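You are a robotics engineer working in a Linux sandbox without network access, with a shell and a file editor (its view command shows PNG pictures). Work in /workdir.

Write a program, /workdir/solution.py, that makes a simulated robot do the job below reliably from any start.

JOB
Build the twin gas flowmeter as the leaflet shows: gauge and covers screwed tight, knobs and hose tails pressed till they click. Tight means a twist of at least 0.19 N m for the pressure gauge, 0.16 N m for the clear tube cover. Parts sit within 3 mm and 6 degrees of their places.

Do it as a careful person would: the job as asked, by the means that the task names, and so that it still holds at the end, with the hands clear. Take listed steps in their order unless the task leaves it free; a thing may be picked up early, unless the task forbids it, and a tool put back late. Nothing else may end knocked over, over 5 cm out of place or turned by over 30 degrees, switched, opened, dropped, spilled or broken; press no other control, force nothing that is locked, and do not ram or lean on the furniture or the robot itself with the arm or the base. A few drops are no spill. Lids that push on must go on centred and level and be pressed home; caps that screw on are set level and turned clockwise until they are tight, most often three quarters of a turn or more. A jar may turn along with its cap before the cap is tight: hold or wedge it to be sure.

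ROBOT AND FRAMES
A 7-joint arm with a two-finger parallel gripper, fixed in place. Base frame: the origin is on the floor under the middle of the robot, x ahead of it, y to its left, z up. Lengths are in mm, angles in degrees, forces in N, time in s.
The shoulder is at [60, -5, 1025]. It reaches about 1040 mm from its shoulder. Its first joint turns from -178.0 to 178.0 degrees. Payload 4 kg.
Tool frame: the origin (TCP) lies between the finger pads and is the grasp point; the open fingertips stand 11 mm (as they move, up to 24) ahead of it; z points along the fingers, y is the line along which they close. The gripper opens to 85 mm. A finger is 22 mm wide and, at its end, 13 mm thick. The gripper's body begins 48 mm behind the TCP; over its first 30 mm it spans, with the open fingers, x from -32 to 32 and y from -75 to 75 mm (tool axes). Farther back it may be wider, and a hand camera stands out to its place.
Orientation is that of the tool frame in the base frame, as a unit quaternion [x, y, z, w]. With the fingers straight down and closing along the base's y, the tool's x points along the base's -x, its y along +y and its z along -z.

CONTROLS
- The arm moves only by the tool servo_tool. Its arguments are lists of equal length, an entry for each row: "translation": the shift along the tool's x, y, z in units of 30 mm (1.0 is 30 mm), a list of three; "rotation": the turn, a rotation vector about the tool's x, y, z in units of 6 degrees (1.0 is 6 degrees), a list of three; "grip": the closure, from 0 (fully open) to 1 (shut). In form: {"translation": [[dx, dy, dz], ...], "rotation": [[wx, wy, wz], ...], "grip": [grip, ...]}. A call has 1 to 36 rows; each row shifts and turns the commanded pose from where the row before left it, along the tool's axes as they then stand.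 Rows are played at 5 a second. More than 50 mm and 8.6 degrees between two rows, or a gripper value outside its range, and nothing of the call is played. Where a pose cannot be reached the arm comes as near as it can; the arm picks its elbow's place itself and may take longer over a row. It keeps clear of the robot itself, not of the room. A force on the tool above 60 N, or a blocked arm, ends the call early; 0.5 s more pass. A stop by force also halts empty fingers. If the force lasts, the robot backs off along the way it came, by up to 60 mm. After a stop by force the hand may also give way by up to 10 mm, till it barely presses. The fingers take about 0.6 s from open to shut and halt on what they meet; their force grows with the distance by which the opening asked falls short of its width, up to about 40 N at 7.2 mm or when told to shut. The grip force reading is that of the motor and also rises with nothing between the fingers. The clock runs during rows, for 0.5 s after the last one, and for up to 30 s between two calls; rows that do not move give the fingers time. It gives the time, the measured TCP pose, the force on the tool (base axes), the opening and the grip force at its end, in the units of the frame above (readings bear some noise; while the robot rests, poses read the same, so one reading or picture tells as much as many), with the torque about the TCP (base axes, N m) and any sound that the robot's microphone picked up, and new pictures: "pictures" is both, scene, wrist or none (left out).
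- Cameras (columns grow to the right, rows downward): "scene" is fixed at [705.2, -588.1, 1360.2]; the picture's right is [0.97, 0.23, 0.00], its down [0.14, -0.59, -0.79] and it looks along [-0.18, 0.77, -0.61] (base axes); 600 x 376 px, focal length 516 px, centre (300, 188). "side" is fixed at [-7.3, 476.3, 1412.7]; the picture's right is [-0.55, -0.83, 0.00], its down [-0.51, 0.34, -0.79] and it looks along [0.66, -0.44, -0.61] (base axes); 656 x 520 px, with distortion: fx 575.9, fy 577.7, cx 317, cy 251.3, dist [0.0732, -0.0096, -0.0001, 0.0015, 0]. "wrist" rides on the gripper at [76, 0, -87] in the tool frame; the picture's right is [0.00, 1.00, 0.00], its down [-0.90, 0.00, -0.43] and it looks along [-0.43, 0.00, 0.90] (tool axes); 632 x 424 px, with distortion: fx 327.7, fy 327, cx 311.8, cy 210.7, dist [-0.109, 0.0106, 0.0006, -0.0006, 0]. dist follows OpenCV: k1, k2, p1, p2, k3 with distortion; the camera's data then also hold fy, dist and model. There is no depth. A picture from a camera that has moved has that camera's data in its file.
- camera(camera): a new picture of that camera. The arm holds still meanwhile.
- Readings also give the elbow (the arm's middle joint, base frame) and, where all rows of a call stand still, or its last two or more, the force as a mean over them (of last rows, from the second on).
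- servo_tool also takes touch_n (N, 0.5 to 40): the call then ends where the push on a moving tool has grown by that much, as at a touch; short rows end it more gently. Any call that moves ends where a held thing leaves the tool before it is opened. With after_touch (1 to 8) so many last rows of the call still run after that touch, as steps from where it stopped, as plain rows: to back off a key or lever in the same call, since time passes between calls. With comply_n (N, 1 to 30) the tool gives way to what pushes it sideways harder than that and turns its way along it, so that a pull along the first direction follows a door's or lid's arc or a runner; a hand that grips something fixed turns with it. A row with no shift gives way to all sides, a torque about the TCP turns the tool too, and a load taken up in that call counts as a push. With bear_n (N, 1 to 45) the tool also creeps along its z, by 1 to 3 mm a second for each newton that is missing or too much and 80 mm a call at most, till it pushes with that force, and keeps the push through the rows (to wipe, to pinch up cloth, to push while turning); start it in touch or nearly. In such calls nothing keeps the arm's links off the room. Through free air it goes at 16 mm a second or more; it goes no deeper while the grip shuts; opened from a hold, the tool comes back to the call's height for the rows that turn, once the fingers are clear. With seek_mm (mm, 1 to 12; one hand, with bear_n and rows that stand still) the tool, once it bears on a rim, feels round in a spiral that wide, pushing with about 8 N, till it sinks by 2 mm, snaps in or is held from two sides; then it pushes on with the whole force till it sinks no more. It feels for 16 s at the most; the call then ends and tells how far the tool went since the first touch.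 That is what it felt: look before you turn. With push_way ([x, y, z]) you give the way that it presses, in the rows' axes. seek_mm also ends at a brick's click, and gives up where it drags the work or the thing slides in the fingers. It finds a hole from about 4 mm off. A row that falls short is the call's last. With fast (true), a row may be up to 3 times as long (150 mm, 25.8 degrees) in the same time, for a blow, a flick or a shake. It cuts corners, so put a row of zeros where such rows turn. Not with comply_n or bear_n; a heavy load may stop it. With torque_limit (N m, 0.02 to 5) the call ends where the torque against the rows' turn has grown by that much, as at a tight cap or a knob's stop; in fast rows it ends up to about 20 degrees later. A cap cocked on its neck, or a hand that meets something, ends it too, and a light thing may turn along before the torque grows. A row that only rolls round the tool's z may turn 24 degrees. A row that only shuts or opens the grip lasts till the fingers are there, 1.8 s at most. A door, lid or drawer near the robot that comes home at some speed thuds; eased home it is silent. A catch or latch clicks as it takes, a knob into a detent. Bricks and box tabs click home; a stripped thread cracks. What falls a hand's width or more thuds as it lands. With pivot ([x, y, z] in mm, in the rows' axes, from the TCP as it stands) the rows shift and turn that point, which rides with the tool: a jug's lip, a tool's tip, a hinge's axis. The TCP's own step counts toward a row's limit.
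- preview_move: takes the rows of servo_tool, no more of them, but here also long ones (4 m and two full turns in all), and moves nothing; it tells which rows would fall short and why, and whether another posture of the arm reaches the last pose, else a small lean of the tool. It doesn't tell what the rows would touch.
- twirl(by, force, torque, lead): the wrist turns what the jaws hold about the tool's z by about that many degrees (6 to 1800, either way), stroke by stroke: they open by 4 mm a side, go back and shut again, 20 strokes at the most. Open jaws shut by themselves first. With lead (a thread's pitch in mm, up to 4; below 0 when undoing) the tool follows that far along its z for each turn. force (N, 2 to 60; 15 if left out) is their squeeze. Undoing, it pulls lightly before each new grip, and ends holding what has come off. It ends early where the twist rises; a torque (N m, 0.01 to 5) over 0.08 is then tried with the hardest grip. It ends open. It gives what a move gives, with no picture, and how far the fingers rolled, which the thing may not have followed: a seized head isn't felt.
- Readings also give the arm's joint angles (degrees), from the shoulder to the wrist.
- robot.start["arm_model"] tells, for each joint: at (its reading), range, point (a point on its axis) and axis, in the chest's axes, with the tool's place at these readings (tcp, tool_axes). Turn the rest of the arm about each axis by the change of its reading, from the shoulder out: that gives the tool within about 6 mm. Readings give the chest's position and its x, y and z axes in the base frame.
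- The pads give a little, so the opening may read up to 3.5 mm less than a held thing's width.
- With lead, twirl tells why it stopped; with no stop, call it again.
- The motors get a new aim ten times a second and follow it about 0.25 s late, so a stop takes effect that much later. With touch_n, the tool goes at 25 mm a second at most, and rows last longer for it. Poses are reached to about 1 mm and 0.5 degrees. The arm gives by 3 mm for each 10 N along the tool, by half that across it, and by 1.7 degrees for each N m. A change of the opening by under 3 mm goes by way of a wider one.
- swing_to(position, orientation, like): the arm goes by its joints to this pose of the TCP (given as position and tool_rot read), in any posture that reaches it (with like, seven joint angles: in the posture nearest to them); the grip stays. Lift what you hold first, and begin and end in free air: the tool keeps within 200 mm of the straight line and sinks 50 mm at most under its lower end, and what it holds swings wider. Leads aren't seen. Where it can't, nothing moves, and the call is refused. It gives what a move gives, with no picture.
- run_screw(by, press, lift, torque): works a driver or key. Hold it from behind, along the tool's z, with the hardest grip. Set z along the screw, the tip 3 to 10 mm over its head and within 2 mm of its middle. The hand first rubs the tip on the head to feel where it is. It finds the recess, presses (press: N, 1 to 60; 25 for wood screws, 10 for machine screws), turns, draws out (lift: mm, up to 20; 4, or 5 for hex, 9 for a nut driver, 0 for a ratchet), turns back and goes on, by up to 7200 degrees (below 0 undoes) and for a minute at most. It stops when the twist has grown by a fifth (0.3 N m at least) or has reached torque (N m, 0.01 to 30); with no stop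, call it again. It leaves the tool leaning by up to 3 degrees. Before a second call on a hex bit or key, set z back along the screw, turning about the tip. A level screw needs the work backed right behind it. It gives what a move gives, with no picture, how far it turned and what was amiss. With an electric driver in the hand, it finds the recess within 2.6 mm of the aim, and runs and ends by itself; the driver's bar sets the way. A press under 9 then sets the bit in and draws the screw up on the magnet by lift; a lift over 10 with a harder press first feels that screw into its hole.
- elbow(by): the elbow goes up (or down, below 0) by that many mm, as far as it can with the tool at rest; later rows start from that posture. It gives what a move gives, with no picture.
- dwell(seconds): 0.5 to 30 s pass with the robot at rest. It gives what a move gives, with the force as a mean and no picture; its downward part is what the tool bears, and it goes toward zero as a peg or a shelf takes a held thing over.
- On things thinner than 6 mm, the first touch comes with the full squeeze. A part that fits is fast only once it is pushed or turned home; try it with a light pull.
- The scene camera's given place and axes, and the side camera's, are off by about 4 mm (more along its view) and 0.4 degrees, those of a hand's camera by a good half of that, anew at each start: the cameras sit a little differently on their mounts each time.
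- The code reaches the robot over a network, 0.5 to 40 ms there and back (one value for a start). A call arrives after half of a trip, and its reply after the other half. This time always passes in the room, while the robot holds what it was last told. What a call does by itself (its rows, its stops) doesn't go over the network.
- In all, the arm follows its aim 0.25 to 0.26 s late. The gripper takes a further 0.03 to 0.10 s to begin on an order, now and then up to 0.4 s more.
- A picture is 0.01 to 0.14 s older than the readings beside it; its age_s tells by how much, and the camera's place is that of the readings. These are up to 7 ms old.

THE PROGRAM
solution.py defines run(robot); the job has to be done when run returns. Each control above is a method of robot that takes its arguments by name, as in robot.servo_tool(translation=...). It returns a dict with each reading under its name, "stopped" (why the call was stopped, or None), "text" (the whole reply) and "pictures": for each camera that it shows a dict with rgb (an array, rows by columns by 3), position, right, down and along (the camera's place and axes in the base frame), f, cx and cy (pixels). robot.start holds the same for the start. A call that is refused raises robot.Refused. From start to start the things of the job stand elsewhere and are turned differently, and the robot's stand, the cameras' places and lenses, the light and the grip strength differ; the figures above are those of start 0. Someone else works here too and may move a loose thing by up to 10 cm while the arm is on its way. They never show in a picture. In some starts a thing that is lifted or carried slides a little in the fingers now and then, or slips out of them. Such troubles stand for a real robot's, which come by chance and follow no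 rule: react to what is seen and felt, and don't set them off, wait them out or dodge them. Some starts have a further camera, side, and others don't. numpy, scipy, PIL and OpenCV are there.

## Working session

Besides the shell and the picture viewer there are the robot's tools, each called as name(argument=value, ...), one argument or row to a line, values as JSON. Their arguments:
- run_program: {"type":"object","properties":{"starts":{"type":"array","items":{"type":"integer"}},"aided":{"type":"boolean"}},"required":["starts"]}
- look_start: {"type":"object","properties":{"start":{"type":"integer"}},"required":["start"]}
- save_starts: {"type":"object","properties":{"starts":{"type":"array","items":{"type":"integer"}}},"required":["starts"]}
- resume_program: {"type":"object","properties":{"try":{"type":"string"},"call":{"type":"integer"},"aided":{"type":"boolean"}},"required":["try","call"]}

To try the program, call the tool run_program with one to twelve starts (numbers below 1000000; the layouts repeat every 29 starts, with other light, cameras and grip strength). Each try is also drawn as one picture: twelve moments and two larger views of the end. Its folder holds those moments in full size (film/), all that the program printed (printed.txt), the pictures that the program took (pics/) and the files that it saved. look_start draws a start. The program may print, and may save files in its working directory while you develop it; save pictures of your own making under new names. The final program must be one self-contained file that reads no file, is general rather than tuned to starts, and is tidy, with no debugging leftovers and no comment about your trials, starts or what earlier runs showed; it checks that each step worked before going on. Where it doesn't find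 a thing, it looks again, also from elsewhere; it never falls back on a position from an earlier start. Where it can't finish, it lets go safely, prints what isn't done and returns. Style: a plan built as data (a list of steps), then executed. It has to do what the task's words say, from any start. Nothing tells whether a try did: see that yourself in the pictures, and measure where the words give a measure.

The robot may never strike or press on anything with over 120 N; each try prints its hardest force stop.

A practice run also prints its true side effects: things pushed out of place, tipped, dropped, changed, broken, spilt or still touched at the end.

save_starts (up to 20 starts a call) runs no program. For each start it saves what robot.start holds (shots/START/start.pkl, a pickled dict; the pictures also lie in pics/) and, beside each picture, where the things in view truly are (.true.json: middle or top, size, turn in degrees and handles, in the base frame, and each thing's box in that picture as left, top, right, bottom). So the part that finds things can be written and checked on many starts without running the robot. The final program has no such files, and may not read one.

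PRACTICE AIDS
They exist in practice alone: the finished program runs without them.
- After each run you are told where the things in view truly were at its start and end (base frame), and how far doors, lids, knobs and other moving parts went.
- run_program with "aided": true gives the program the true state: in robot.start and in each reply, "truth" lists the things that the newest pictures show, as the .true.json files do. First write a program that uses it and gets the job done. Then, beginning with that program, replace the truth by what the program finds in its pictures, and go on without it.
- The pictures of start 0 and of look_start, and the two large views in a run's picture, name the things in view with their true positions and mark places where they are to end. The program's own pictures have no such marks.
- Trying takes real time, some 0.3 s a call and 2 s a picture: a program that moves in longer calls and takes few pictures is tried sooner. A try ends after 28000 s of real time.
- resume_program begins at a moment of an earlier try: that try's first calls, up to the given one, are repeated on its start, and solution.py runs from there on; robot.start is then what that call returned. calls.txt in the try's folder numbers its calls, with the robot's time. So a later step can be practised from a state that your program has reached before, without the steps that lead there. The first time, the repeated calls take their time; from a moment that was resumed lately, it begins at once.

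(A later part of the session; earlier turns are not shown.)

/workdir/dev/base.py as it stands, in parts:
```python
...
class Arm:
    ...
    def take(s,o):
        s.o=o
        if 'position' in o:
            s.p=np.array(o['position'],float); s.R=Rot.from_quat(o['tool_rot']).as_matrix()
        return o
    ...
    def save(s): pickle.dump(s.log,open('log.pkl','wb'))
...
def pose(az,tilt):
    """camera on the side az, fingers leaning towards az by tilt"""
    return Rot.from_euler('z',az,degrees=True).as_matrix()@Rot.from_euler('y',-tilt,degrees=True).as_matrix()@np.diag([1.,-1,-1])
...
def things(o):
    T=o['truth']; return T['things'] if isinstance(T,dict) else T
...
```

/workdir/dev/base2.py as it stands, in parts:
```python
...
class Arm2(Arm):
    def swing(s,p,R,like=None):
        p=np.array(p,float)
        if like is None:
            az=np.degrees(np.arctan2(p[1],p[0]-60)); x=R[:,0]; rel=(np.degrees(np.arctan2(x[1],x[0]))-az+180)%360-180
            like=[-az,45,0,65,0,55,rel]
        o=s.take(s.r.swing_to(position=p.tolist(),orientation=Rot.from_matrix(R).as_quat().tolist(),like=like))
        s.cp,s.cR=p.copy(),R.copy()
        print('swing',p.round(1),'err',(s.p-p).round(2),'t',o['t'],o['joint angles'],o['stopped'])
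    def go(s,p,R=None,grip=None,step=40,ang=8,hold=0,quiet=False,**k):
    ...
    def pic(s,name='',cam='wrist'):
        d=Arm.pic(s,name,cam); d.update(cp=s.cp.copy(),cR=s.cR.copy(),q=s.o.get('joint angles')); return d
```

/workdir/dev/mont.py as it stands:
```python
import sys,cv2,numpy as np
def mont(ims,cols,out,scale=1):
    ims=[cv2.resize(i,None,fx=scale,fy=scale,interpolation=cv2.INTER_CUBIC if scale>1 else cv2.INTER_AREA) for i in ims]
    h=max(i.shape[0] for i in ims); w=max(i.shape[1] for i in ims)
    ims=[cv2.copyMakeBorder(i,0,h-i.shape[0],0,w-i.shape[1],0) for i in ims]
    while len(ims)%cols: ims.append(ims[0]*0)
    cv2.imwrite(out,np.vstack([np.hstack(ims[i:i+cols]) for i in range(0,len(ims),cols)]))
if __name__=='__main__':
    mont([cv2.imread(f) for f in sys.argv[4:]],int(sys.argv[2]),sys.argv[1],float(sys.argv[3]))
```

View /workdir/v/a.png

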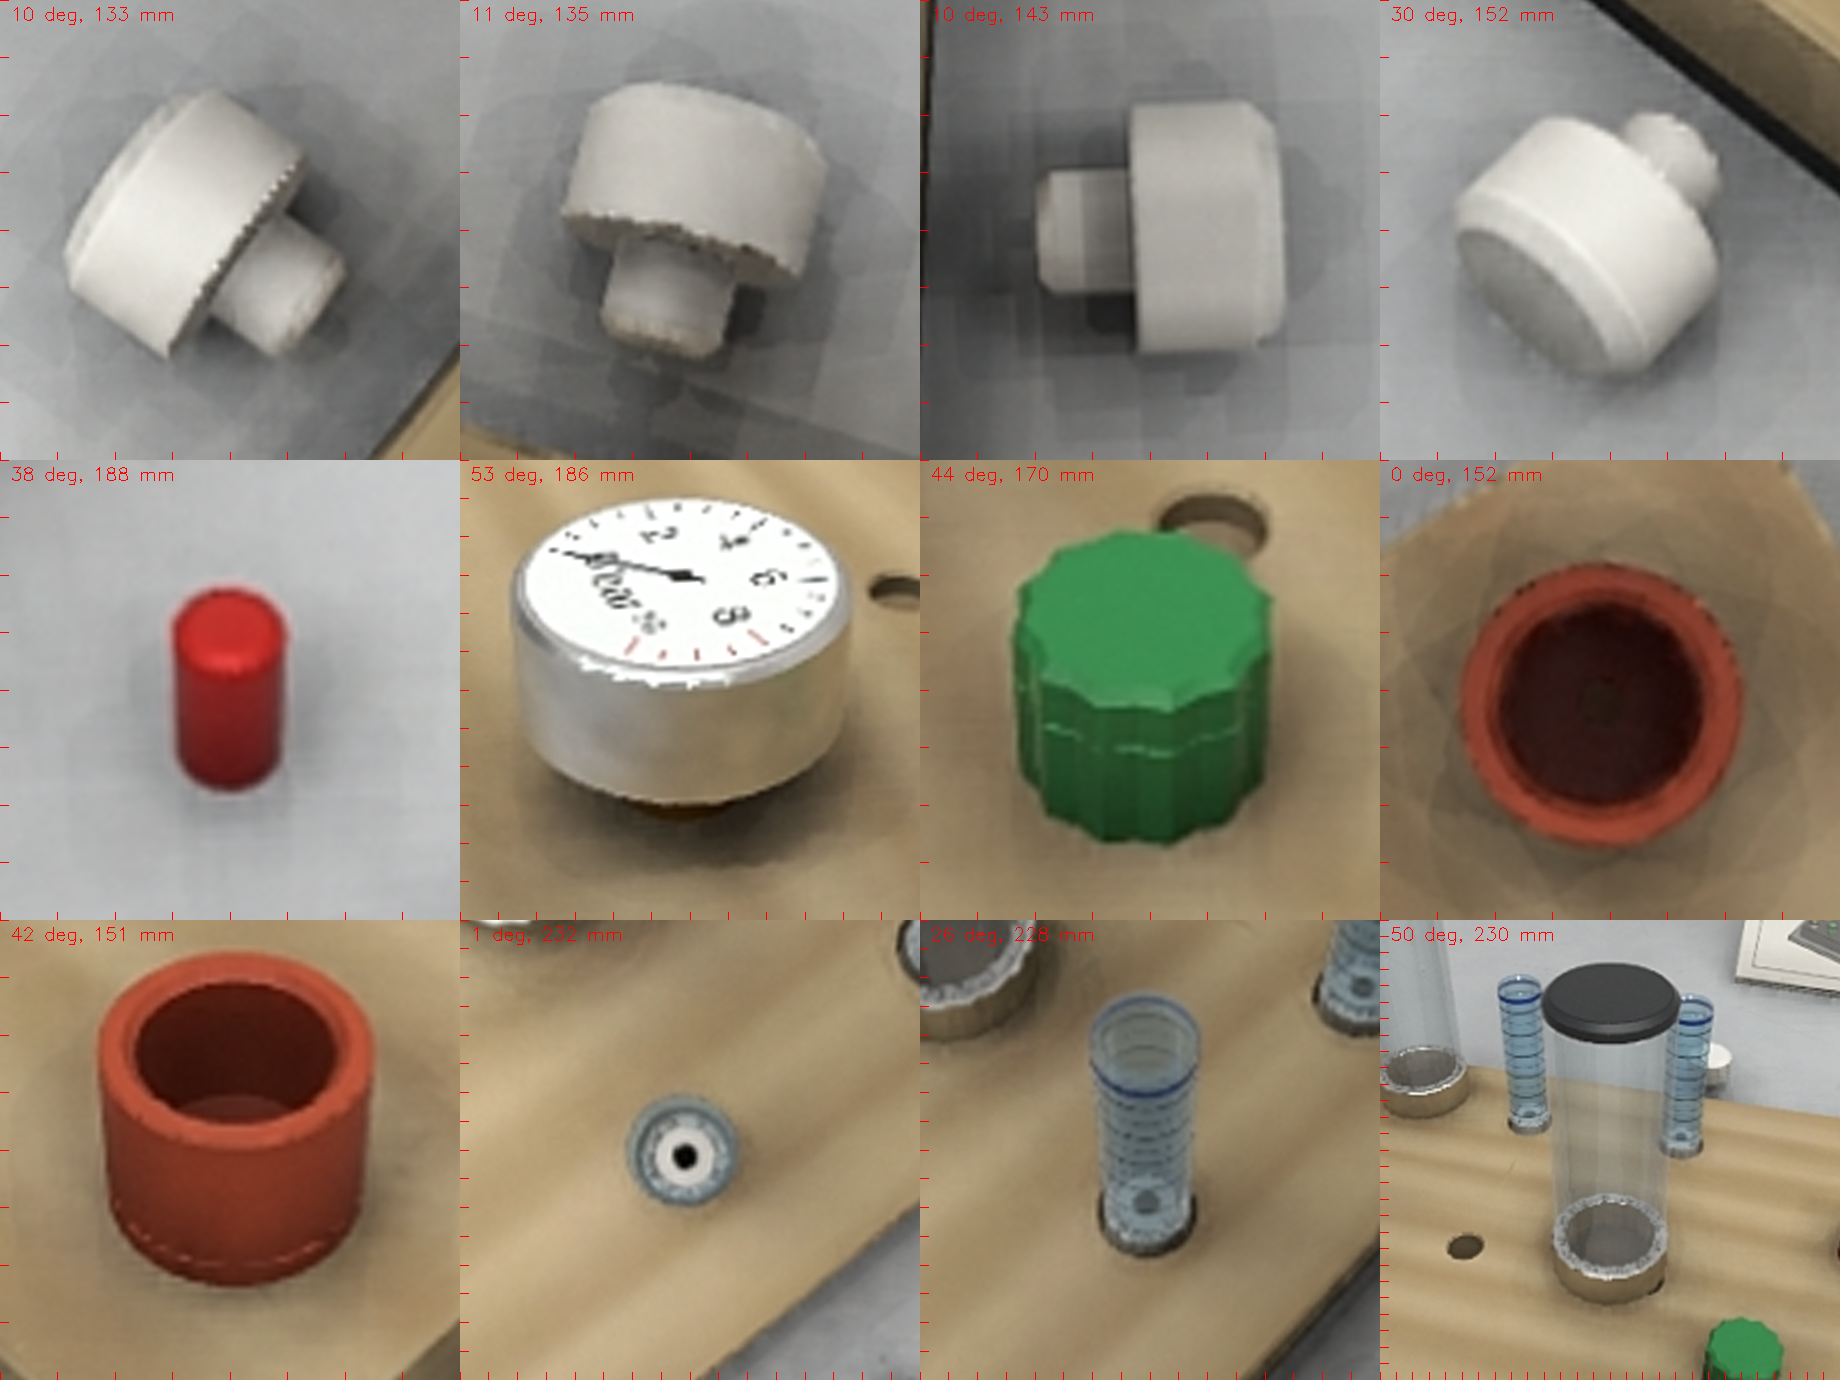

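```bash
cd /workdir; cat >> dev/base2.py <<'E'
def settle(a,p,tol=.3,n=8):
    p=np.array(p,float)
    for i in range(n):
        e=p-a.p
        if np.hypot(*e[:2])<tol and abs(e[2])<.8: break
        a.go(a.cp+e*(1 if np.linalg.norm(e)>1 else .8),quiet=True)
    print('settle',i,(a.p-p).round(2))
def brief(o,tag=''):
    extra=[l for l in o['text'].split('\n') if l.split(':')[0] not in ('t','position','tool_rot','contact_force','ft_torque','finger_gap','gripper_force','joint angles','elbow','chest position','chest axes',"joints allow a turn about the tool's z of")]
    print(tag,o['position'],'F',o['contact_force'],'T',o['ft_torque'],'gap',o['finger_gap'],o['gripper_force'],'q7',o['joint angles'][6],extra)
def tell(o,name):
    for t in things(o):
        if name in t['name'] and t['centre'][1]<60 and t['centre'][0]>590: print('   truth',{k:v for k,v in t.items() if k!='box'})
E
cat > solution.py <<'E'
import sys; sys.path.insert(0,'/workdir/dev')
from base2 import *
def run(robot):
    a=Arm2(robot); T=things(robot.start)
    B=lambda x,y:np.array([672.9,-43.0])+Rot.from_euler('z',-136.1,degrees=True).as_matrix()[:2,:2]@[x,y]
    a.swing([560,50,1050],pose(0,0))
    g=lambda n:[t for t in T if t['name']==n]
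    G=lambda w:1-w/85
    def pick(t,z,w,az=0):
        c=t['centre']; a.go([*a.cp[:2],1000],quiet=True); a.go([c[0],c[1],1000],pose(az,0),grip=G(w+14),quiet=True)
        a.go([c[0],c[1],z+8],quiet=True,hold=1); settle(a,[c[0],c[1],z]); a.go(a.cp,grip=1,hold=3); a.go(a.cp+[0,0,25],step=10,quiet=True); a.go([c[0],c[1],1000]); a.pic('held')
    def over(xy,z,az):
        a.go([*xy,1000],pose(az,0),quiet=True); a.go([*xy,z+10],quiet=True); a.go([*xy,z],quiet=True); settle(a,[*xy,z]); a.pic('over')
    def push(n,step,fmax):
        for i in range(n):
            o=a.go(a.cp-[0,0,step],quiet=True,hold=2); brief(o,'push %.1f'%a.cp[2])
            if o['contact_force'][2]>fmax: break
    def leave(w,name):
        a.go(a.cp,grip=G(w+12),hold=3); a.go(a.cp+[0,0,50],quiet=True); a.pic('left'); tell(a.o,name)
    # gauge
    pick(g('pressure gauge')[0],799,42); over(B(0,18),799+36,-46)
    push(14,1,6)
    a.go(a.cp,pose(60,0),quiet=True) if 0 else None
    az=-46
    for k in range(3):
      for i in range(5 if k==0 else 11):
        o=a.take(robot.servo_tool(translation=[[0,0,0]]*3,rotation=[[0,0,1]]*3,grip=[1]*3,bear_n=5,torque_limit=.3)); brief(o,'turn'); 
        if o['stopped']: break
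      a.cp=a.p.copy(); a.cR=a.R.copy()
      if o['stopped']: break
      a.go(a.cp,grip=G(54),hold=3,quiet=True); a.go(a.cp,pose(-46+60,0),quiet=True); a.go(a.cp,pose(62,0),quiet=True); a.go(a.cp,grip=1,hold=3)
    a.pic('x'); tell(a.o,'gauge'); leave(42,'gauge'); a.go(a.cp,pose(-46,0))
    pick(g('green valve knob')[1],790,22); over(B(25,-27),790+39,-46); push(24,1.2,35); leave(22,'knob')
    pick(g('brass hose tail')[0],789,12,30); over(B(70,-27),789+54,-46); push(24,1.2,35); leave(12,'tail')
    a.save()
E
```

```text
(no output)
```

run_program(
  starts=[0],
  aided=true,
)

```text
start 0: the program ran to its end; ended at 219 s after 187 calls; force stops 0; side effects: none; picture: runs/008_start0/film.png
truly, at the start (base frame, mm): gas block middle [676.0, -46.0, 768.0], turned -136.0 degrees; rubber seal cup middle [559.0, 185.0, 769.0], turned -60.0 degrees; scale tube middle [524.0, 318.0, 784.0], turned -51.0 degrees; red float middle [583.0, -3.0, 749.0], turned -136.0 degrees; white tube stopper middle [501.0, 17.0, 750.0], turned 44.0 degrees; rubber seal cup middle [456.0, 288.0, 769.0], turned 7.0 degrees; scale tube middle [565.0, 268.0, 784.0], turned -51.0 degrees; red float middle [632.0, 54.0, 749.0], turned 154.0 degrees; white tube stopper middle [767.0, 148.0, 750.0], turned 28.0 degrees; pressure gauge middle [399.0, 175.0, 776.0], turned -51.0 degrees; clear tube cover middle [496.0, 224.0, 811.0], turned -4.0 degrees; green valve knob middle [456.0, 348.0, 769.0], turned 176.0 degrees; brass hose tail middle [637.0, 136.0, 760.0], turned 123.0 degrees; clear tube cover middle [620.0, 213.0, 811.0], turned -9.0 degrees; green valve knob middle [377.0, 253.0, 769.0], turned 146.0 degrees; brass hose tail middle [811.0, 98.0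, 760.0], turned -95.0 degrees
truly, at the end (base frame, mm): gas block middle [676.0, -46.0, 768.0], turned -136.0 degrees; rubber seal cup middle [559.0, 185.0, 769.0], turned -60.0 degrees; scale tube middle [524.0, 318.0, 784.0], turned -51.0 degrees; red float middle [583.0, -3.0, 749.0], turned -136.0 degrees; white tube stopper middle [501.0, 17.0, 750.0], turned 44.0 degrees; rubber seal cup middle [456.0, 288.0, 769.0], turned 7.0 degrees; scale tube middle [565.0, 268.0, 784.0], turned -51.0 degrees; red float middle [632.0, 54.0, 749.0], turned 154.0 degrees; white tube stopper middle [767.0, 148.0, 750.0], turned 28.0 degrees; pressure gauge middle [685.0, -56.0, 807.0], turned 135.0 degrees; clear tube cover middle [496.0, 224.0, 811.0], turned -4.0 degrees; green valve knob middle [456.0, 348.0, 769.0], turned 176.0 degrees; brass hose tail middle [604.0, -72.0, 802.0], turned 48.0 degrees; clear tube cover middle [620.0, 213.0, 811.0], turned -9.0 degrees; green valve knob middle [636.0, -41.0, 794.0], turned 98.0 degrees; brass hose tail middle [811.0, 98.0, 760.0], turned -95.0 degrees
, -2.69, 0.85]']
push 836.1 [603.7, -71.9, 832.3] F [0.2, -1.2, -0.5] T [-0.09, 0.0, -0.03] gap 9.7 40.2 q7 -31.8 ['mean force: [-0.55, -1.32, -0.06]']
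push 834.9 [603.7, -71.8, 831.0] F [-0.2, -0.2, -0.4] T [-0.01, 0.02, 0.03] gap 9.7 39.8 q7 -31.7 ['mean force: [0.28, -0.57, -0.19]']
push 833.7 [603.7, -71.8, 830.7] F [-0.1, 0.4, 2.3] T [0.02, 0.03, 0.0] gap 9.7 39.8 q7 -31.7 ['mean force: [-0.66, 0.05, 1.81]']
push 832.5 [603.7, -71.9, 830.5] F [-0.8, -1.1, 4.1] T [0.0, 0.02, -0.01] gap 9.7 40.3 q7 -31.7 ['mean force: [-0.71, -0.23, 3.89]']
push 831.3 [603.8, -72.0, 829.8] F [-1.6, 0.9, 5.3] T [-0.03, 0.06, -0.03] gap 9.7 39.5 q7 -31.7 ['mean force: [-1.08, -0.23, 4.4]', 'heard: snap']
push 830.1 [603.8, -72.0, 829.8] F [-2.4, -0.7, 6.2] T [-0.02, 0.05, 0.0] gap 9.7 40.0 q7 -31.7 ['mean force: [-1.67, -0.1, 6.07]']
push 828.9 [603.8, -72.0, 829.8] F [-2.3, -0.3, 9.2] T [-0.02, 0.07, -0.03] gap 9.7 39.8 q7 -31.8 ['mean force: [-1.8, -0.91, 8.48]']
push 827.7 [603.7, -71.9, 829.8] F [-2.5, -0.7, 10.9] T [-0.02, 0.1, 0.0] gap 9.7 39.6 q7 -31.8 ['mean force: [-2.99, -0.44, 10.25]']
push 826.5 [603.7, -71.9, 829.8] F [-3.9, -0.4, 12.3] T [-0.07, 0.12, -0.07] gap 9.7 40.0 q7 -31.8 ['mean force: [-3.39, -0.57, 12.52]']
push 825.3 [603.8, -71.9, 829.8] F [-6.2, -0.6, 16.4] T [-0.03, 0.12, -0.07] gap 9.7 39.2 q7 -31.9 ['mean force: [-5.72, -0.54, 15.23]']
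push 824.1 [603.8, -71.9, 829.8] F [-6.9, -1.1, 18.1] T [-0.04, 0.16, -0.03] gap 9.7 39.9 q7 -31.9 ['mean force: [-6.43, -0.77, 17.38]']
push 822.9 [603.8, -72.0, 829.8] F [-7.3, -0.8, 19.9] T [0.0, 0.2, -0.04] gap 9.7 39.8 q7 -31.8 ['mean force: [-7.36, -0.57, 19.52]']
push 821.7 [603.8, -72.2, 828.9] F [-7.5, -0.3, 20.1] T [-0.03, 0.2, -0.02] gap 9.7 39.8 q7 -31.8 ['mean force: [-7.19, -0.84, 19.8]']
push 820.5 [603.9, -72.2, 828.0] F [-7.9, -1.3, 20.7] T [-0.04, 0.21, -0.02] gap 9.7 39.9 q7 -31.8 ['mean force: [-7.81, -0.55, 19.55]']
push 819.3 [604.1, -72.3, 827.1] F [-8.6, -0.2, 20.3] T [-0.03, 0.21, -0.04] gap 9.7 39.7 q7 -31.8 ['mean force: [-7.84, -0.84, 20.0]']
push 818.1 [604.1, -72.3, 827.1] F [-8.8, -1.0, 22.8] T [-0.03, 0.23, -0.01] gap 9.7 39.5 q7 -31.8 ['mean force: [-8.68, -0.21, 22.86]']
go [602.5 -74.5 818.1] err [2.69 2.21 9.06] [ 0.26  0.02 -0.26] F [-0.4, 0.0, -0.7] [0.01, -0.01, -0.01] gap 24.1 0.0 t 217.9 ['mean force: [-0.04, 0.2, 0.0]']
   truth {'name': 'brass hose tail', 'centre': [604.0, -72.0, 802.0], 'size': [15.0, 17.0, 41.0], 'yaw': 48.0, 'tilt': 0, 'foot_top_z': [781.0, 822.0]}
```

```bash
cd /workdir; sed -e "s/mean force: //; s/ q7 [-0-9.]*//" runs/008_start0/printed.txt | cut -c1-210 | head -112; python3 - <<'E'
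import sys,pickle; sys.path.insert(0,'dev')
from mont import *
L=pickle.load(open('runs/008_start0/log.pkl','rb'))
mont([d['rgb'][100:400,160:460,::-1] for d in L],5,'v/a.png',1.2)
E
```

```text
swing [ 560.   50. 1050.] err [-0.3  0.1 -0.3] t 8.7 [5.0, 27.0, -0.9, 70.5, 0.4, 82.5, -6.1] None
settle 7 [-0.7 -0.8 -1.2]
go [398.6 174.8 798.5] err [ 0.1  -0.58  0.16] [ 0.   -0.11 -0.23] F [0.7, -0.2, 0.3] [0.0, -0.01, 0.0] gap 41.4 40.0 t 20.3 ['[0.63, 0.14, 0.26]']
go [ 399.  175. 1000.] err [ 0.  -0.5 -0.1] [ 0.    0.   -0.23] F [-0.2, 0.5, -1.3] [-0.01, 0.0, -0.02] gap 41.4 39.8 t 23.0 []
settle 7 [ 0.32 -0.33  0.  ]
push 833.7 [685.9, -56.5, 833.5] F [0.1, -0.9, -1.2] T [-0.01, 0.01, 0.01] gap 41.4 39.9 ['[0.27, 0.19, -0.82]']
push 832.7 [685.5, -56.5, 832.3] F [0.3, -0.5, -1.2] T [0.01, -0.02, 0.0] gap 41.4 40.0 ['[-0.02, -0.19, -0.87]']
push 831.7 [685.5, -56.5, 832.3] F [0.3, -2.6, 0.3] T [0.01, 0.0, -0.01] gap 41.4 40.1 ['[0.58, -1.78, -0.5]']
push 830.7 [685.5, -56.5, 832.3] F [0.3, -3.2, 0.5] T [0.0, 0.02, -0.03] gap 41.4 40.1 ['[0.12, -2.41, 0.88]']
push 829.7 [685.5, -56.5, 832.3] F [-0.7, -2.0, 1.9] T [0.0, -0.01, 0.0] gap 41.4 40.0 ['[-0.34, -2.6, 2.25]']
push 828.7 [685.5, -56.5, 832.3] F [-0.1, -2.4, 3.6] T [0.0, 0.0, 0.02] gap 41.4 39.9 ['[-1.08, -2.22, 3.9]']
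push 827.7 [685.5, -56.5, 832.3] F [-3.1, -2.9, 7.4] T [0.01, -0.02, 0.05] gap 41.4 39.9 ['[-4.32, -2.53, 7.55]']
turn [685.4, -56.5, 832.2] F [-2.8, -2.5, 5.0] T [0.0, 0.02, 0.03] gap 41.4 39.5 []
turn [685.3, -56.6, 832.1] F [-3.0, -2.4, 4.3] T [-0.04, 0.04, 0.03] gap 41.4 39.7 []
turn [685.1, -56.5, 832.1] F [-3.2, -2.8, 3.6] T [0.01, 0.02, 0.03] gap 41.4 39.6 []
turn [685.0, -56.5, 832.0] F [-3.8, -2.4, 4.3] T [0.01, 0.04, 0.02] gap 41.4 40.3 []
turn [685.1, -56.5, 831.7] F [-2.2, -2.3, 2.9] T [0.04, 0.03, 0.06] gap 41.4 39.8 []
go [685.1 -56.5 831.7] err [ 0.6  0.9 -1.9] [0.51 0.04 0.1 ] F [-0.1, 0.3, 0.4] [-0.01, 0.06, 0.01] gap 41.9 39.7 t 56.9 ['[0.15, 0.02, 0.14]']
turn [685.8, -55.7, 829.7] F [-0.9, -1.3, 5.0] T [0.02, 0.08, 0.03] gap 41.9 39.6 []
turn [686.0, -55.9, 829.6] F [-1.2, -1.9, 3.6] T [-0.03, 0.01, 0.04] gap 41.9 40.0 []
turn [685.9, -56.2, 829.2] F [-1.0, -1.1, 6.0] T [0.02, 0.09, 0.04] gap 41.9 39.2 []
turn [685.9, -56.4, 829.1] F [-0.6, -1.3, 3.8] T [-0.01, 0.0, 0.09] gap 41.9 39.9 []
turn [685.8, -56.6, 829.0] F [-1.3, -0.8, 5.7] T [0.05, 0.1, 0.04] gap 41.9 39.8 []
turn [685.8, -56.6, 829.2] F [-1.1, -2.0, 4.7] T [-0.04, 0.02, 0.03] gap 41.9 39.5 []
turn [685.6, -56.7, 829.1] F [-1.1, -1.9, 5.3] T [0.01, 0.06, 0.03] gap 41.9 39.7 []
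turn [685.4, -56.8, 829.1] F [-2.8, -1.9, 4.7] T [-0.1, 0.05, 0.03] gap 41.9 39.7 []
turn [685.1, -57.0, 828.9] F [-2.5, -1.7, 4.1] T [0.05, 0.03, 0.01] gap 41.9 39.4 []
turn [684.9, -56.9, 828.8] F [-2.7, -2.2, 4.7] T [-0.13, -0.04, 0.02] gap 41.9 39.8 []
turn [684.8, -56.8, 828.7] F [-4.7, -1.2, 3.7] T [-0.19, -0.1, 0.05] gap 41.9 39.3 []
go [684.8 -56.8 828.7] err [ 1.2  1.9 -3. ] [0.29 0.18 0.26] F [-0.3, 0.0, -0.3] [0.04, -0.01, -0.01] gap 42.1 39.8 t 78.7 ['[-0.03, -0.09, 0.01]']
turn [686.3, -55.2, 825.6] F [-1.6, -0.6, 4.7] T [-0.03, 0.07, 0.0] gap 42.1 39.1 []
turn [686.5, -55.6, 825.5] F [1.0, -1.5, 5.3] T [0.03, 0.14, 0.04] gap 42.1 40.1 []
turn [686.8, -56.0, 825.4] F [0.3, -0.4, 3.9] T [0.03, 0.08, -0.01] gap 42.1 40.1 []
turn [686.8, -56.4, 825.4] F [0.2, -2.3, 4.4] T [0.14, -0.18, 0.02] gap 42.1 39.3 []
turn [686.6, -56.8, 825.3] F [-1.5, -2.6, 4.9] T [0.14, -0.2, 0.02] gap 42.1 39.1 []
turn [686.3, -57.2, 825.2] F [-1.4, -1.8, 4.7] T [0.16, -0.23, 0.07] gap 42.1 39.3 []
turn [686.1, -57.5, 825.2] F [-1.5, -3.2, 5.0] T [-0.03, -0.15, 0.02] gap 42.1 39.8 []
turn [685.6, -57.5, 825.1] F [-3.5, -3.5, 6.8] T [0.09, -0.16, 0.01] gap 42.1 39.1 []
turn [685.3, -57.4, 824.8] F [-3.5, -3.6, 5.7] T [0.02, -0.13, 0.05] gap 42.1 39.6 []
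turn [684.9, -57.3, 824.7] F [-5.9, -2.3, 6.1] T [-0.1, 0.0, 0.03] gap 42.1 39.7 []
turn [684.4, -57.1, 824.9] F [-5.5, -2.6, 3.8] T [-0.11, 0.02, 0.04] gap 42.1 39.4 []
go [684.4 -57.1 824.9] err [ 1.6  1.9 -2.5] [ 0.04  0.16 -0.15] F [0.3, 0.3, -0.7] [-0.03, 0.01, 0.0] gap 41.5 39.4 t 100.5 ['[0.06, -0.01, 0.1]']
   truth {'name': 'pressure gauge', 'centre': [685.0, -56.0, 807.0], 'size': [42.0, 42.0, 32.0], 'yaw': 135.0, 'tilt': 0, 'foot_top_z': [791.0, 823.0]}
go [684.4 -57.1 824.9] err [ 1.6  1.9 -2.5] [ 0.04  0.16 -0.15] F [0.3, -0.5, 0.5] [0.01, -0.01, 0.0] gap 53.9 0.0 t 102.1 ['[-0.01, 0.0, 0.02]']
   truth {'name': 'pressure gauge', 'centre': [685.0, -56.0, 807.0], 'size': [42.0, 42.0, 32.0], 'yaw': 135.0, 'tilt': 0, 'foot_top_z': [791.0, 823.0]}
go [684.4 -57.1 874.9] err [ 1.7  2.2 -3.2] [ 0.36 -0.03 -0.05] F [0.0, 0.0, 1.1] [0.0, 0.01, 0.0] gap 53.9 0.1 t 106.3 []
settle 7 [-0.8  0.4 -0.7]
go [375.8 250.2 791.1] err [ 0.92  2.94 -1.66] [ 0.34  0.23 -0.11] F [0.4, -0.3, 0.5] [0.01, 0.03, 0.02] gap 22.0 39.9 t 119.5 ['[0.17, 0.14, -0.05]']
go [ 377.  253. 1000.] err [ 2.5  3.9 -0.8] [ 0.46  0.23 -0.11] F [-0.3, -0.5, 0.8] [-0.03, 0.01, -0.03] gap 22.0 39.6 t 122.3 []
settle 7 [ 0.14 -0.32  0.1 ]
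push 830.7 [636.0, -40.1, 828.0] F [0.0, -0.2, 0.4] T [0.01, -0.03, -0.01] gap 22.0 40.0 ['[0.08, 0.12, 0.07]']
push 829.5 [636.0, -40.3, 826.9] F [0.5, 0.6, -0.2] T [-0.01, -0.01, 0.0] gap 22.0 40.0 ['[-0.02, -0.02, -0.36]']
push 828.3 [635.9, -40.3, 824.9] F [0.2, -0.3, -0.3] T [-0.01, 0.01, 0.0] gap 22.0 40.0 ['[-0.18, -0.05, -0.09]']
push 827.1 [636.1, -40.4, 823.9] F [-0.3, -0.4, 0.4] T [0.0, -0.04, 0.02] gap 22.0 40.0 ['[-0.02, 0.02, -0.23]']
push 825.9 [636.1, -40.1, 823.2] F [1.0, 0.1, 0.9] T [-0.06, 0.04, 0.03] gap 22.0 39.9 ['[0.28, -0.36, 1.01]']
push 824.7 [636.1, -40.4, 821.8] F [1.1, -1.1, -0.5] T [-0.04, 0.03, 0.01] gap 22.0 39.8 ['[0.33, -0.29, -0.35]']
push 823.5 [636.1, -40.6, 820.3] F [-0.8, 0.6, -0.7] T [-0.01, 0.02, -0.01] gap 22.0 39.8 ['[0.12, 0.0, -0.11]']
push 822.3 [636.2, -40.4, 819.3] F [-0.5, 0.3, 0.1] T [0.01, 0.0, -0.01] gap 22.0 39.5 ['[0.37, -0.32, 0.2]']
push 821.1 [636.3, -40.6, 817.7] F [0.2, 0.7, -0.1] T [-0.03, 0.0, -0.01] gap 22.0 39.6 ['[0.03, 0.09, -0.19]']
push 819.9 [636.2, -40.4, 816.7] F [0.1, -0.8, -1.3] T [-0.01, 0.01, 0.01] gap 22.0 40.1 ['[-0.13, 0.09, 0.02]']
push 818.7 [636.3, -40.5, 815.6] F [-1.0, -0.1, -0.9] T [0.06, -0.03, -0.01] gap 22.0 40.1 ['[-0.08, -0.49, -0.04]']
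push 817.5 [636.5, -40.6, 815.1] F [-0.2, -0.8, 2.0] T [-0.02, 0.02, 0.01] gap 22.0 40.1 ['[-0.43, -0.21, 2.53]']
push 816.3 [636.4, -40.5, 815.2] F [-1.2, 0.3, 2.8] T [0.01, 0.04, -0.02] gap 22.0 39.8 ['[-0.72, -0.2, 3.22]']
push 815.1 [636.0, -40.8, 814.3] F [-2.5, -0.2, 4.0] T [0.12, -0.07, 0.02] gap 22.0 40.3 ['[-2.26, -0.49, 4.44]', 'heard: snap']
push 813.9 [635.9, -40.8, 814.3] F [-3.2, -1.5, 6.6] T [0.11, -0.03, 0.02] gap 22.0 39.8 ['[-2.63, -1.27, 6.18]']
push 812.7 [635.9, -40.7, 814.3] F [-2.3, -1.3, 7.3] T [0.01, 0.01, 0.05] gap 22.0 40.1 ['[-2.93, -1.06, 7.91]']
push 811.5 [635.9, -40.8, 814.3] F [-4.3, -0.3, 9.9] T [0.04, 0.03, 0.06] gap 22.0 39.8 ['[-3.92, -0.88, 9.77]']
push 810.3 [635.9, -40.8, 814.3] F [-4.9, -0.2, 11.7] T [0.01, 0.0, 0.02] gap 22.0 39.7 ['[-4.34, -0.92, 11.48]']
push 809.1 [635.9, -40.7, 814.3] F [-6.4, -1.3, 15.0] T [0.02, 0.04, 0.05] gap 22.0 39.8 ['[-5.6, -0.8, 14.18]']
push 807.9 [635.9, -40.7, 814.3] F [-5.6, -1.6, 14.7] T [0.02, 0.07, 0.01] gap 22.0 39.8 ['[-5.52, -1.07, 14.63]']
push 806.7 [635.9, -40.7, 814.3] F [-5.8, 0.0, 18.9] T [0.02, 0.09, 0.04] gap 22.0 40.1 ['[-6.62, -0.69, 17.54]']
push 805.5 [635.9, -40.7, 814.2] F [-7.5, -0.3, 18.5] T [0.04, 0.13, 0.04] gap 22.0 39.6 ['[-7.13, -0.82, 19.07]']
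push 804.3 [635.9, -40.7, 814.2] F [-6.9, 0.0, 20.6] T [-0.03, 0.16, 0.01] gap 22.0 39.6 ['[-7.26, -0.51, 20.78]']
push 803.1 [635.8, -40.7, 814.2] F [-7.8, 0.2, 22.4] T [0.03, 0.14, 0.03] gap 21.5 40.1 ['[-8.54, -0.53, 22.17]']
go [635.2 -42.9 803.1] err [ 0.63  2.2  11.12] [ 0.11 -0.04 -0.05] F [0.2, -0.7, 0.3] [-0.01, -0.03, 0.0] gap 33.6 0.0 t 161.8 ['[-0.11, 0.0, 0.25]']
   truth {'name': 'green valve knob', 'centre': [636.0, -41.0, 794.0], 'size': [22.0, 22.0, 18.0], 'yaw': 98.0, 'tilt': 0, 'foot_top_z': [785.0, 803.0]}
settle 7 [ 0.  -0.3 -0.2]
go [635.8 133.2 791.3] err [ 1.2   2.58 -2.52] [ 0.11  0.03 -0.09] F [-0.3, 0.7, 0.2] [-0.01, -0.01, -0.01] gap 9.7 39.9 t 176.1 ['[0.06, 0.17, -0.01]']
go [ 637.  136. 1000.] err [ 0.8  4.1 -4.6] [ 0.08  0.14 -0.09] F [0.0, 0.0, -1.2] [0.01, -0.01, -0.01] gap 9.7 40.1 t 178.7 []
settle 7 [ 0.66 -0.22 -0.4 ]
push 845.7 [603.9, -71.2, 841.6] F [0.1, -0.2, -0.5] T [0.0, 0.01, -0.01] gap 9.7 39.5 ['[0.41, -0.07, -0.16]']
push 844.5 [603.1, -71.7, 840.2] F [0.3, 0.4, 0.4] T [-0.02, 0.01, 0.0] gap 9.7 39.7 ['[-0.13, -0.15, -0.09]']
push 843.3 [604.4, -71.5, 839.0] F [-0.7, 0.0, -0.5] T [0.0, -0.02, 0.0] gap 9.7 39.3 ['[-0.19, -0.04, -0.55]']
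push 842.1 [604.3, -71.7, 838.6] F [-1.1, -0.3, 0.7] T [-0.02, 0.03, -0.03] gap 9.7 40.2 ['[-0.58, -0.42, 0.7]']
push 840.9 [604.2, -71.8, 838.2] F [-0.7, -0.4, 2.9] T [-0.03, 0.01, 0.01] gap 9.7 39.6 ['[-1.03, -0.27, 2.33]']
push 839.7 [603.6, -71.8, 835.5] F [0.2, -1.9, 1.1] T [-0.05, -0.05, 0.01] gap 9.7 40.4 ['[-0.15, -1.82, 2.18]']
push 838.5 [603.6, -71.8, 835.4] F [1.6, -1.9, 0.9] T [-0.14, -0.04, 0.02] gap 9.7 39.4 ['[0.87, -1.91, 0.01]']
push 837.3 [603.5, -72.0, 834.7] F [1.0, -3.3, 1.4] T [-0.13, 0.01, -0.01] gap 9.7 39.6 ['[0.84, -2.69, 0.85]']
push 836.1 [603.7, -71.9, 832.3] F [0.2, -1.2, -0.5] T [-0.09, 0.0, -0.03] gap 9.7 40.2 ['[-0.55, -1.32, -0.06]']
push 834.9 [603.7, -71.8, 831.0] F [-0.2, -0.2, -0.4] T [-0.01, 0.02, 0.03] gap 9.7 39.8 ['[0.28, -0.57, -0.19]']
push 833.7 [603.7, -71.8, 830.7] F [-0.1, 0.4, 2.3] T [0.02, 0.03, 0.0] gap 9.7 39.8 ['[-0.66, 0.05, 1.81]']
push 832.5 [603.7, -71.9, 830.5] F [-0.8, -1.1, 4.1] T [0.0, 0.02, -0.01] gap 9.7 40.3 ['[-0.71, -0.23, 3.89]']
push 831.3 [603.8, -72.0, 829.8] F [-1.6, 0.9, 5.3] T [-0.03, 0.06, -0.03] gap 9.7 39.5 ['[-1.08, -0.23, 4.4]', 'heard: snap']
push 830.1 [603.8, -72.0, 829.8] F [-2.4, -0.7, 6.2] T [-0.02, 0.05, 0.0] gap 9.7 40.0 ['[-1.67, -0.1, 6.07]']
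push 828.9 [603.8, -72.0, 829.8] F [-2.3, -0.3, 9.2] T [-0.02, 0.07, -0.03] gap 9.7 39.8 ['[-1.8, -0.91, 8.48]']
push 827.7 [603.7, -71.9, 829.8] F [-2.5, -0.7, 10.9] T [-0.02, 0.1, 0.0] gap 9.7 39.6 ['[-2.99, -0.44, 10.25]']
push 826.5 [603.7, -71.9, 829.8] F [-3.9, -0.4, 12.3] T [-0.07, 0.12, -0.07] gap 9.7 40.0 ['[-3.39, -0.57, 12.52]']
push 825.3 [603.8, -71.9, 829.8] F [-6.2, -0.6, 16.4] T [-0.03, 0.12, -0.07] gap 9.7 39.2 ['[-5.72, -0.54, 15.23]']
push 824.1 [603.8, -71.9, 829.8] F [-6.9, -1.1, 18.1] T [-0.04, 0.16, -0.03] gap 9.7 39.9 ['[-6.43, -0.77, 17.38]']
push 822.9 [603.8, -72.0, 829.8] F [-7.3, -0.8, 19.9] T [0.0, 0.2, -0.04] gap 9.7 39.8 ['[-7.36, -0.57, 19.52]']
push 821.7 [603.8, -72.2, 828.9] F [-7.5, -0.3, 20.1] T [-0.03, 0.2, -0.02] gap 9.7 39.8 ['[-7.19, -0.84, 19.8]']
push 820.5 [603.9, -72.2, 828.0] F [-7.9, -1.3, 20.7] T [-0.04, 0.21, -0.02] gap 9.7 39.9 ['[-7.81, -0.55, 19.55]']
push 819.3 [604.1, -72.3, 827.1] F [-8.6, -0.2, 20.3] T [-0.03, 0.21, -0.04] gap 9.7 39.7 ['[-7.84, -0.84, 20.0]']
push 818.1 [604.1, -72.3, 827.1] F [-8.8, -1.0, 22.8] T [-0.03, 0.23, -0.01] gap 9.7 39.5 ['[-8.68, -0.21, 22.86]']
go [602.5 -74.5 818.1] err [2.69 2.21 9.06] [ 0.26  0.02 -0.26] F [-0.4, 0.0, -0.7] [0.01, -0.01, -0.01] gap 24.1 0.0 t 217.9 ['[-0.04, 0.2, 0.0]']
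   truth {'name': 'brass hose tail', 'centre': [604.0, -72.0, 802.0], 'size': [15.0, 17.0, 41.0], 'yaw': 48.0, 'tilt': 0, 'foot_top_z': [781.0, 822.0]}
```

View /workdir/v/a.png

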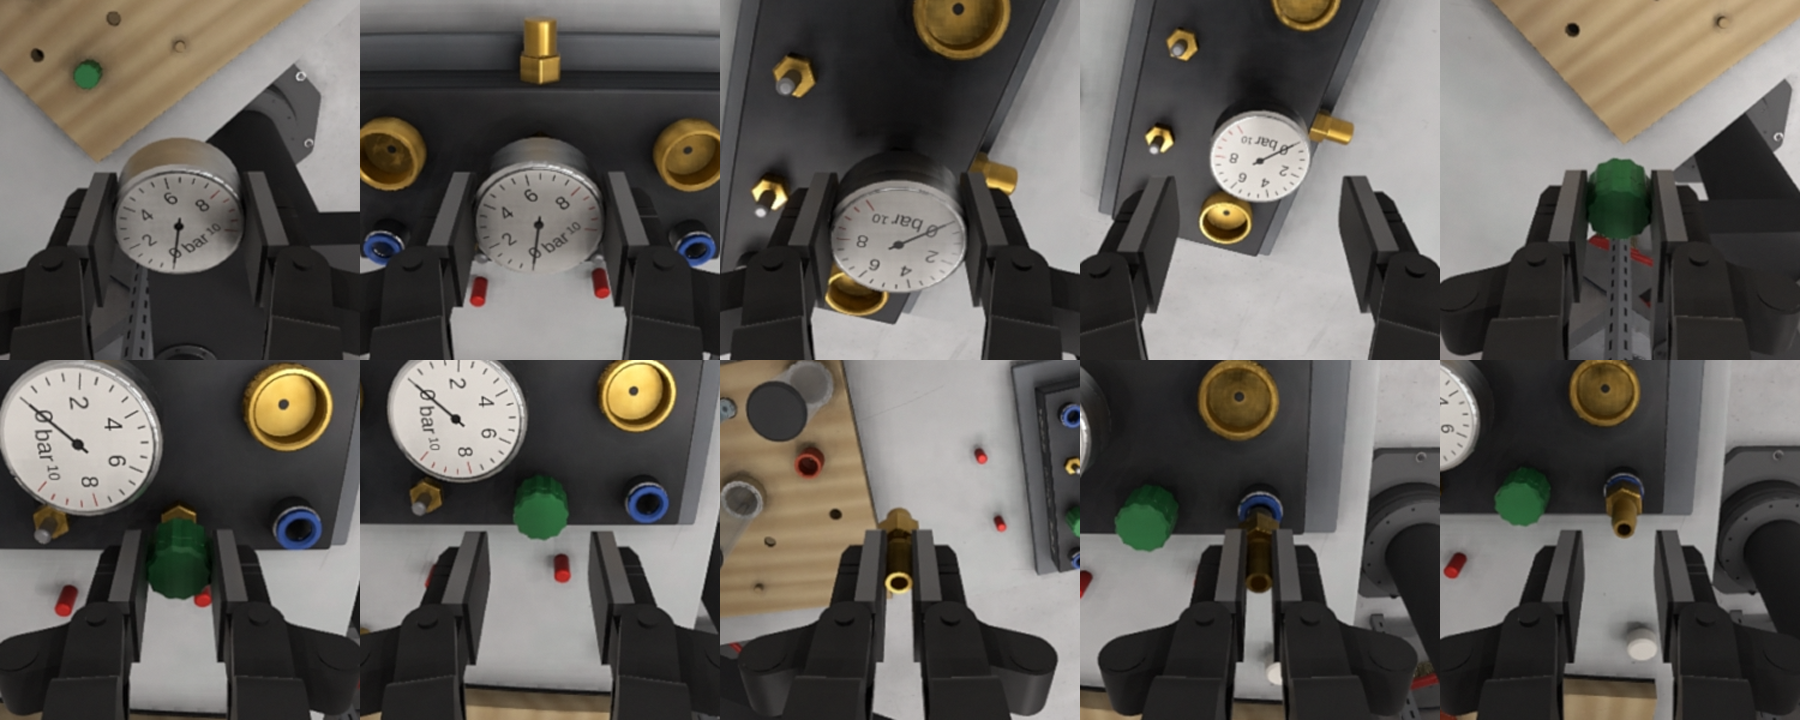

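```bash
cd /workdir; cat > solution.py <<'E'
import sys; sys.path.insert(0,'/workdir/dev')
from base2 import *
def run(robot):
    a=Arm2(robot); T=things(robot.start)
    B=lambda x,y:np.array([672.9,-43.0])+Rot.from_euler('z',-136.1,degrees=True).as_matrix()[:2,:2]@[x,y]
    a.swing([560,50,1050],pose(0,0))
    g=lambda n:[t for t in T if t['name']==n]
    G=lambda w:1-w/85
    def glide(p):
        for h in (6,4,2,0):
            e=np.array(p)+[0,0,h]-a.p; a.go(a.cp+e,quiet=True,step=3)
        print('glide',(a.p-p).round(2))
    def pick(t,z,w,az=0):
        c=t['centre']; a.go([*a.cp[:2],1000],quiet=True); a.swing([c[0],c[1],1020],pose(az,0))
        a.go([c[0],c[1],z+60],quiet=True,hold=1,grip=G(w+14)); a.go([c[0],c[1],z+10],quiet=True,hold=1); glide([c[0],c[1],z]); a.go(a.cp,grip=1,hold=3); a.go(a.cp+[0,0,25],step=10,quiet=True); a.go([c[0],c[1],1020],quiet=True); a.pic('held')
    def over(xy,z,az):
        a.go([*xy,1020],pose(az,0),quiet=True); a.go([*xy,z+10],quiet=True);  glide([*xy,z]); a.pic('over')
    def push(n,step,fmax):
        for i in range(n):
            o=a.go(a.cp-[0,0,step],quiet=True,hold=2); print('push %.1f'%a.cp[2],o['position'],o['mean force'],o.get('heard',''))
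            if o['contact_force'][2]>fmax: break
    def leave(w,name):
        a.go([*a.cp[:2],a.p[2]],quiet=True); a.go(a.cp,grip=G(w+12),hold=3); a.go(a.cp+[0,0,50],quiet=True); a.pic('left'); tell(a.o,name)
    def screw(w,name,pitch):
        az=-46; tot=0; n=0; xy=a.cp[:2].copy()
        for k in range(12):
            while az>-100:
                az-=18 if n==0 else 4; tot+=18 if n==0 else 4
                o=a.go(a.cp-[0,0,pitch/20*(n==0)],pose(az,0),quiet=True,hold=1,ang=6); tz=o['ft_torque'][2]
                if tz>.1 or n: brief(o,'turn %d'%tot); n+=1
                if n>9: return
            z=a.p[2]; a.go([*xy,z],quiet=True); a.go(a.cp,grip=G(w+10),hold=3,quiet=True); a.go(a.cp,pose(-20,0),quiet=True); az=80; a.go(a.cp,pose(az,0),quiet=True); a.go(a.cp,grip=1,hold=3,quiet=True)
            a.go(a.cp-[0,0,2],quiet=True); a.pic('x'); print(tot,a.p); tell(a.o,name)
    pick(g('pressure gauge')[0],799,42); over(B(0,18),799+36,-46)
    push(14,1.5,4); screw(42,'gauge',1.5); leave(42,'gauge'); a.go(a.cp,pose(-46,0))
    pick(g('rubber seal cup')[0],794,23); over(B(62,18),794+32,-46); push(24,1.5,15); leave(23,'cup')
    pick(g('scale tube')[0],825,16,30); over(B(62,18),825+57,-46); push(24,1.5,15); leave(16,'tube')
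    pick(g('red float')[0],773,10,-46); over(B(62,18),773+127,-46); push(7,1.5,3); leave(10,'float')
    pick(g('white tube stopper')[0],774,21,30); over(B(62,18),774+127,-46); push(20,1.5,15); leave(21,'stopper')
    pick(g('clear tube cover')[0],865,39,0); over(B(62,18),865+125,-46); o=a.go(a.cp-[0,0,90],step=10,touch_n=3); push(12,1.5,4); screw(39,'cover',1.5); leave(39,'cover')
    a.save()
E
```

```text
(no output)
```

run_program(
  starts=[0],
  aided=true,
)

```text
start 0: the program ran to its end; ended at 832 s after 604 calls; force stops 0; side effects: none; picture: runs/009_start0/film.png
truly, at the start (base frame, mm): gas block middle [676.0, -46.0, 768.0], turned -136.0 degrees; rubber seal cup middle [559.0, 185.0, 769.0], turned -60.0 degrees; scale tube middle [524.0, 318.0, 784.0], turned -51.0 degrees; red float middle [583.0, -3.0, 749.0], turned -136.0 degrees; white tube stopper middle [501.0, 17.0, 750.0], turned 44.0 degrees; rubber seal cup middle [456.0, 288.0, 769.0], turned 7.0 degrees; scale tube middle [565.0, 268.0, 784.0], turned -51.0 degrees; red float middle [632.0, 54.0, 749.0], turned 154.0 degrees; white tube stopper middle [767.0, 148.0, 750.0], turned 28.0 degrees; pressure gauge middle [399.0, 175.0, 776.0], turned -51.0 degrees; clear tube cover middle [496.0, 224.0, 811.0], turned -4.0 degrees; green valve knob middle [456.0, 348.0, 769.0], turned 176.0 degrees; brass hose tail middle [637.0, 136.0, 760.0], turned 123.0 degrees; clear tube cover middle [620.0, 213.0, 811.0], turned -9.0 degrees; green valve knob middle [377.0, 253.0, 769.0], turned 146.0 degrees; brass hose tail middle [811.0, 98.0, 760.0], turned -95.0 degrees
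truly, at the end (base frame, mm): gas block middle [676.0, -46.0, 768.0], turned -136.0 degrees; rubber seal cup middle [640.0, -99.0, 788.0], turned -106.0 degrees; scale tube middle [640.0, -99.0, 823.0], turned -127.0 degrees; red float middle [640.0, -99.0, 812.0], turned -126.0 degrees; white tube stopper middle [640.0, -99.0, 865.0], turned -33.0 degrees; rubber seal cup middle [456.0, 288.0, 769.0], turned 7.0 degrees; scale tube middle [565.0, 268.0, 784.0], turned -51.0 degrees; red float middle [632.0, 54.0, 749.0], turned 154.0 degrees; white tube stopper middle [767.0, 148.0, 750.0], turned 28.0 degrees; pressure gauge middle [685.0, -56.0, 805.0], turned -3.0 degrees; clear tube cover middle [640.0, -99.0, 831.0], turned 80.0 degrees; green valve knob middle [456.0, 348.0, 769.0], turned 176.0 degrees; brass hose tail middle [637.0, 136.0, 760.0], turned 123.0 degrees; clear tube cover middle [620.0, 213.0, 811.0], turned -9.0 degrees; green valve knob middle [377.0, 253.0, 769.0], turned 146.0 degrees; brass hose tail middle [811.0, 98.0, 760.0], turned -95.0 degrees
, 890.3] [-0.48, -2.48, 4.32] 
54 [640.3 -99.  889.7]
   truth {'name': 'clear tube cover', 'centre': [640.0, -99.0, 836.0], 'size': [39.0, 39.0, 103.0], 'yaw': -104.0, 'tilt': 0, 'foot_top_z': [785.0, 888.0]}
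234 [640.3 -98.6 890. ]
   truth {'name': 'clear tube cover', 'centre': [640.0, -99.0, 836.0], 'size': [39.0, 39.0, 103.0], 'yaw': 76.0, 'tilt': 0, 'foot_top_z': [784.0, 887.0]}
414 [640.1 -99.3 891.7]
   truth {'name': 'clear tube cover', 'centre': [640.0, -99.0, 835.0], 'size': [39.0, 39.0, 103.0], 'yaw': -104.0, 'tilt': 0, 'foot_top_z': [783.0, 886.0]}
594 [640.5 -98.2 893. ]
   truth {'name': 'clear tube cover', 'centre': [640.0, -99.0, 834.0], 'size': [39.0, 39.0, 103.0], 'yaw': 76.0, 'tilt': 0, 'foot_top_z': [783.0, 886.0]}
774 [640.4 -98.7 895.7]
   truth {'name': 'clear tube cover', 'centre': [640.0, -99.0, 833.0], 'size': [39.0, 39.0, 103.0], 'yaw': -105.0, 'tilt': 0, 'foot_top_z': [782.0, 885.0]}
954 [640.5 -98.9 899.4]
   truth {'name': 'clear tube cover', 'centre': [640.0, -99.0, 833.0], 'size': [39.0, 39.0, 103.0], 'yaw': 75.0, 'tilt': 0, 'foot_top_z': [781.0, 884.0]}
1134 [641.5 -98.5 907.2]
   truth {'name': 'clear tube cover', 'centre': [640.0, -99.0, 832.0], 'size': [39.0, 39.0, 103.0], 'yaw': -107.0, 'tilt': 0, 'foot_top_z': [780.0, 883.0]}
1314 [640.5 -98.5 910.6]
   truth {'name': 'clear tube cover', 'centre': [640.0, -99.0, 831.0], 'size': [39.0, 39.0, 103.0], 'yaw': 80.0, 'tilt': 0, 'foot_top_z': [780.0, 883.0]}
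1494 [640.9 -99.3 915.9]
   truth {'name': 'clear tube cover', 'centre': [640.0, -99.0, 831.0], 'size': [39.0, 39.0, 103.0], 'yaw': 80.0, 'tilt': 0, 'foot_top_z': [780.0, 883.0]}
1674 [640.9 -98.9 919.6]
   truth {'name': 'clear tube cover', 'centre': [640.0, -99.0, 831.0], 'size': [39.0, 39.0, 103.0], 'yaw': 80.0, 'tilt': 0, 'foot_top_z': [780.0, 883.0]}
1854 [640.1 -98.6 926.3]
   truth {'name': 'clear tube cover', 'centre': [640.0, -99.0, 831.0], 'size': [39.0, 39.0, 103.0], 'yaw': 80.0, 'tilt': 0, 'foot_top_z': [780.0, 883.0]}
2034 [640.5 -98.3 932.6]
   truth {'name': 'clear tube cover', 'centre': [640.0, -99.0, 831.0], 'size': [39.0, 39.0, 103.0], 'yaw': 80.0, 'tilt': 0, 'foot_top_z': [780.0, 883.0]}
go [640.5 -98.4 932.6] err [-0.54  0.1   9.4 ] [ 0.06 -0.25 -0.46] F [-0.3, 0.9, -0.5] [0.01, -0.01, -0.05] gap 51.5 0.1 t 830.9 ['mean force: [0.01, -0.19, -0.07]']
   truth {'name': 'clear tube cover', 'centre': [640.0, -99.0, 831.0], 'size': [39.0, 39.0, 103.0], 'yaw': 80.0, 'tilt': 0, 'foot_top_z': [780.0, 883.0]}
```

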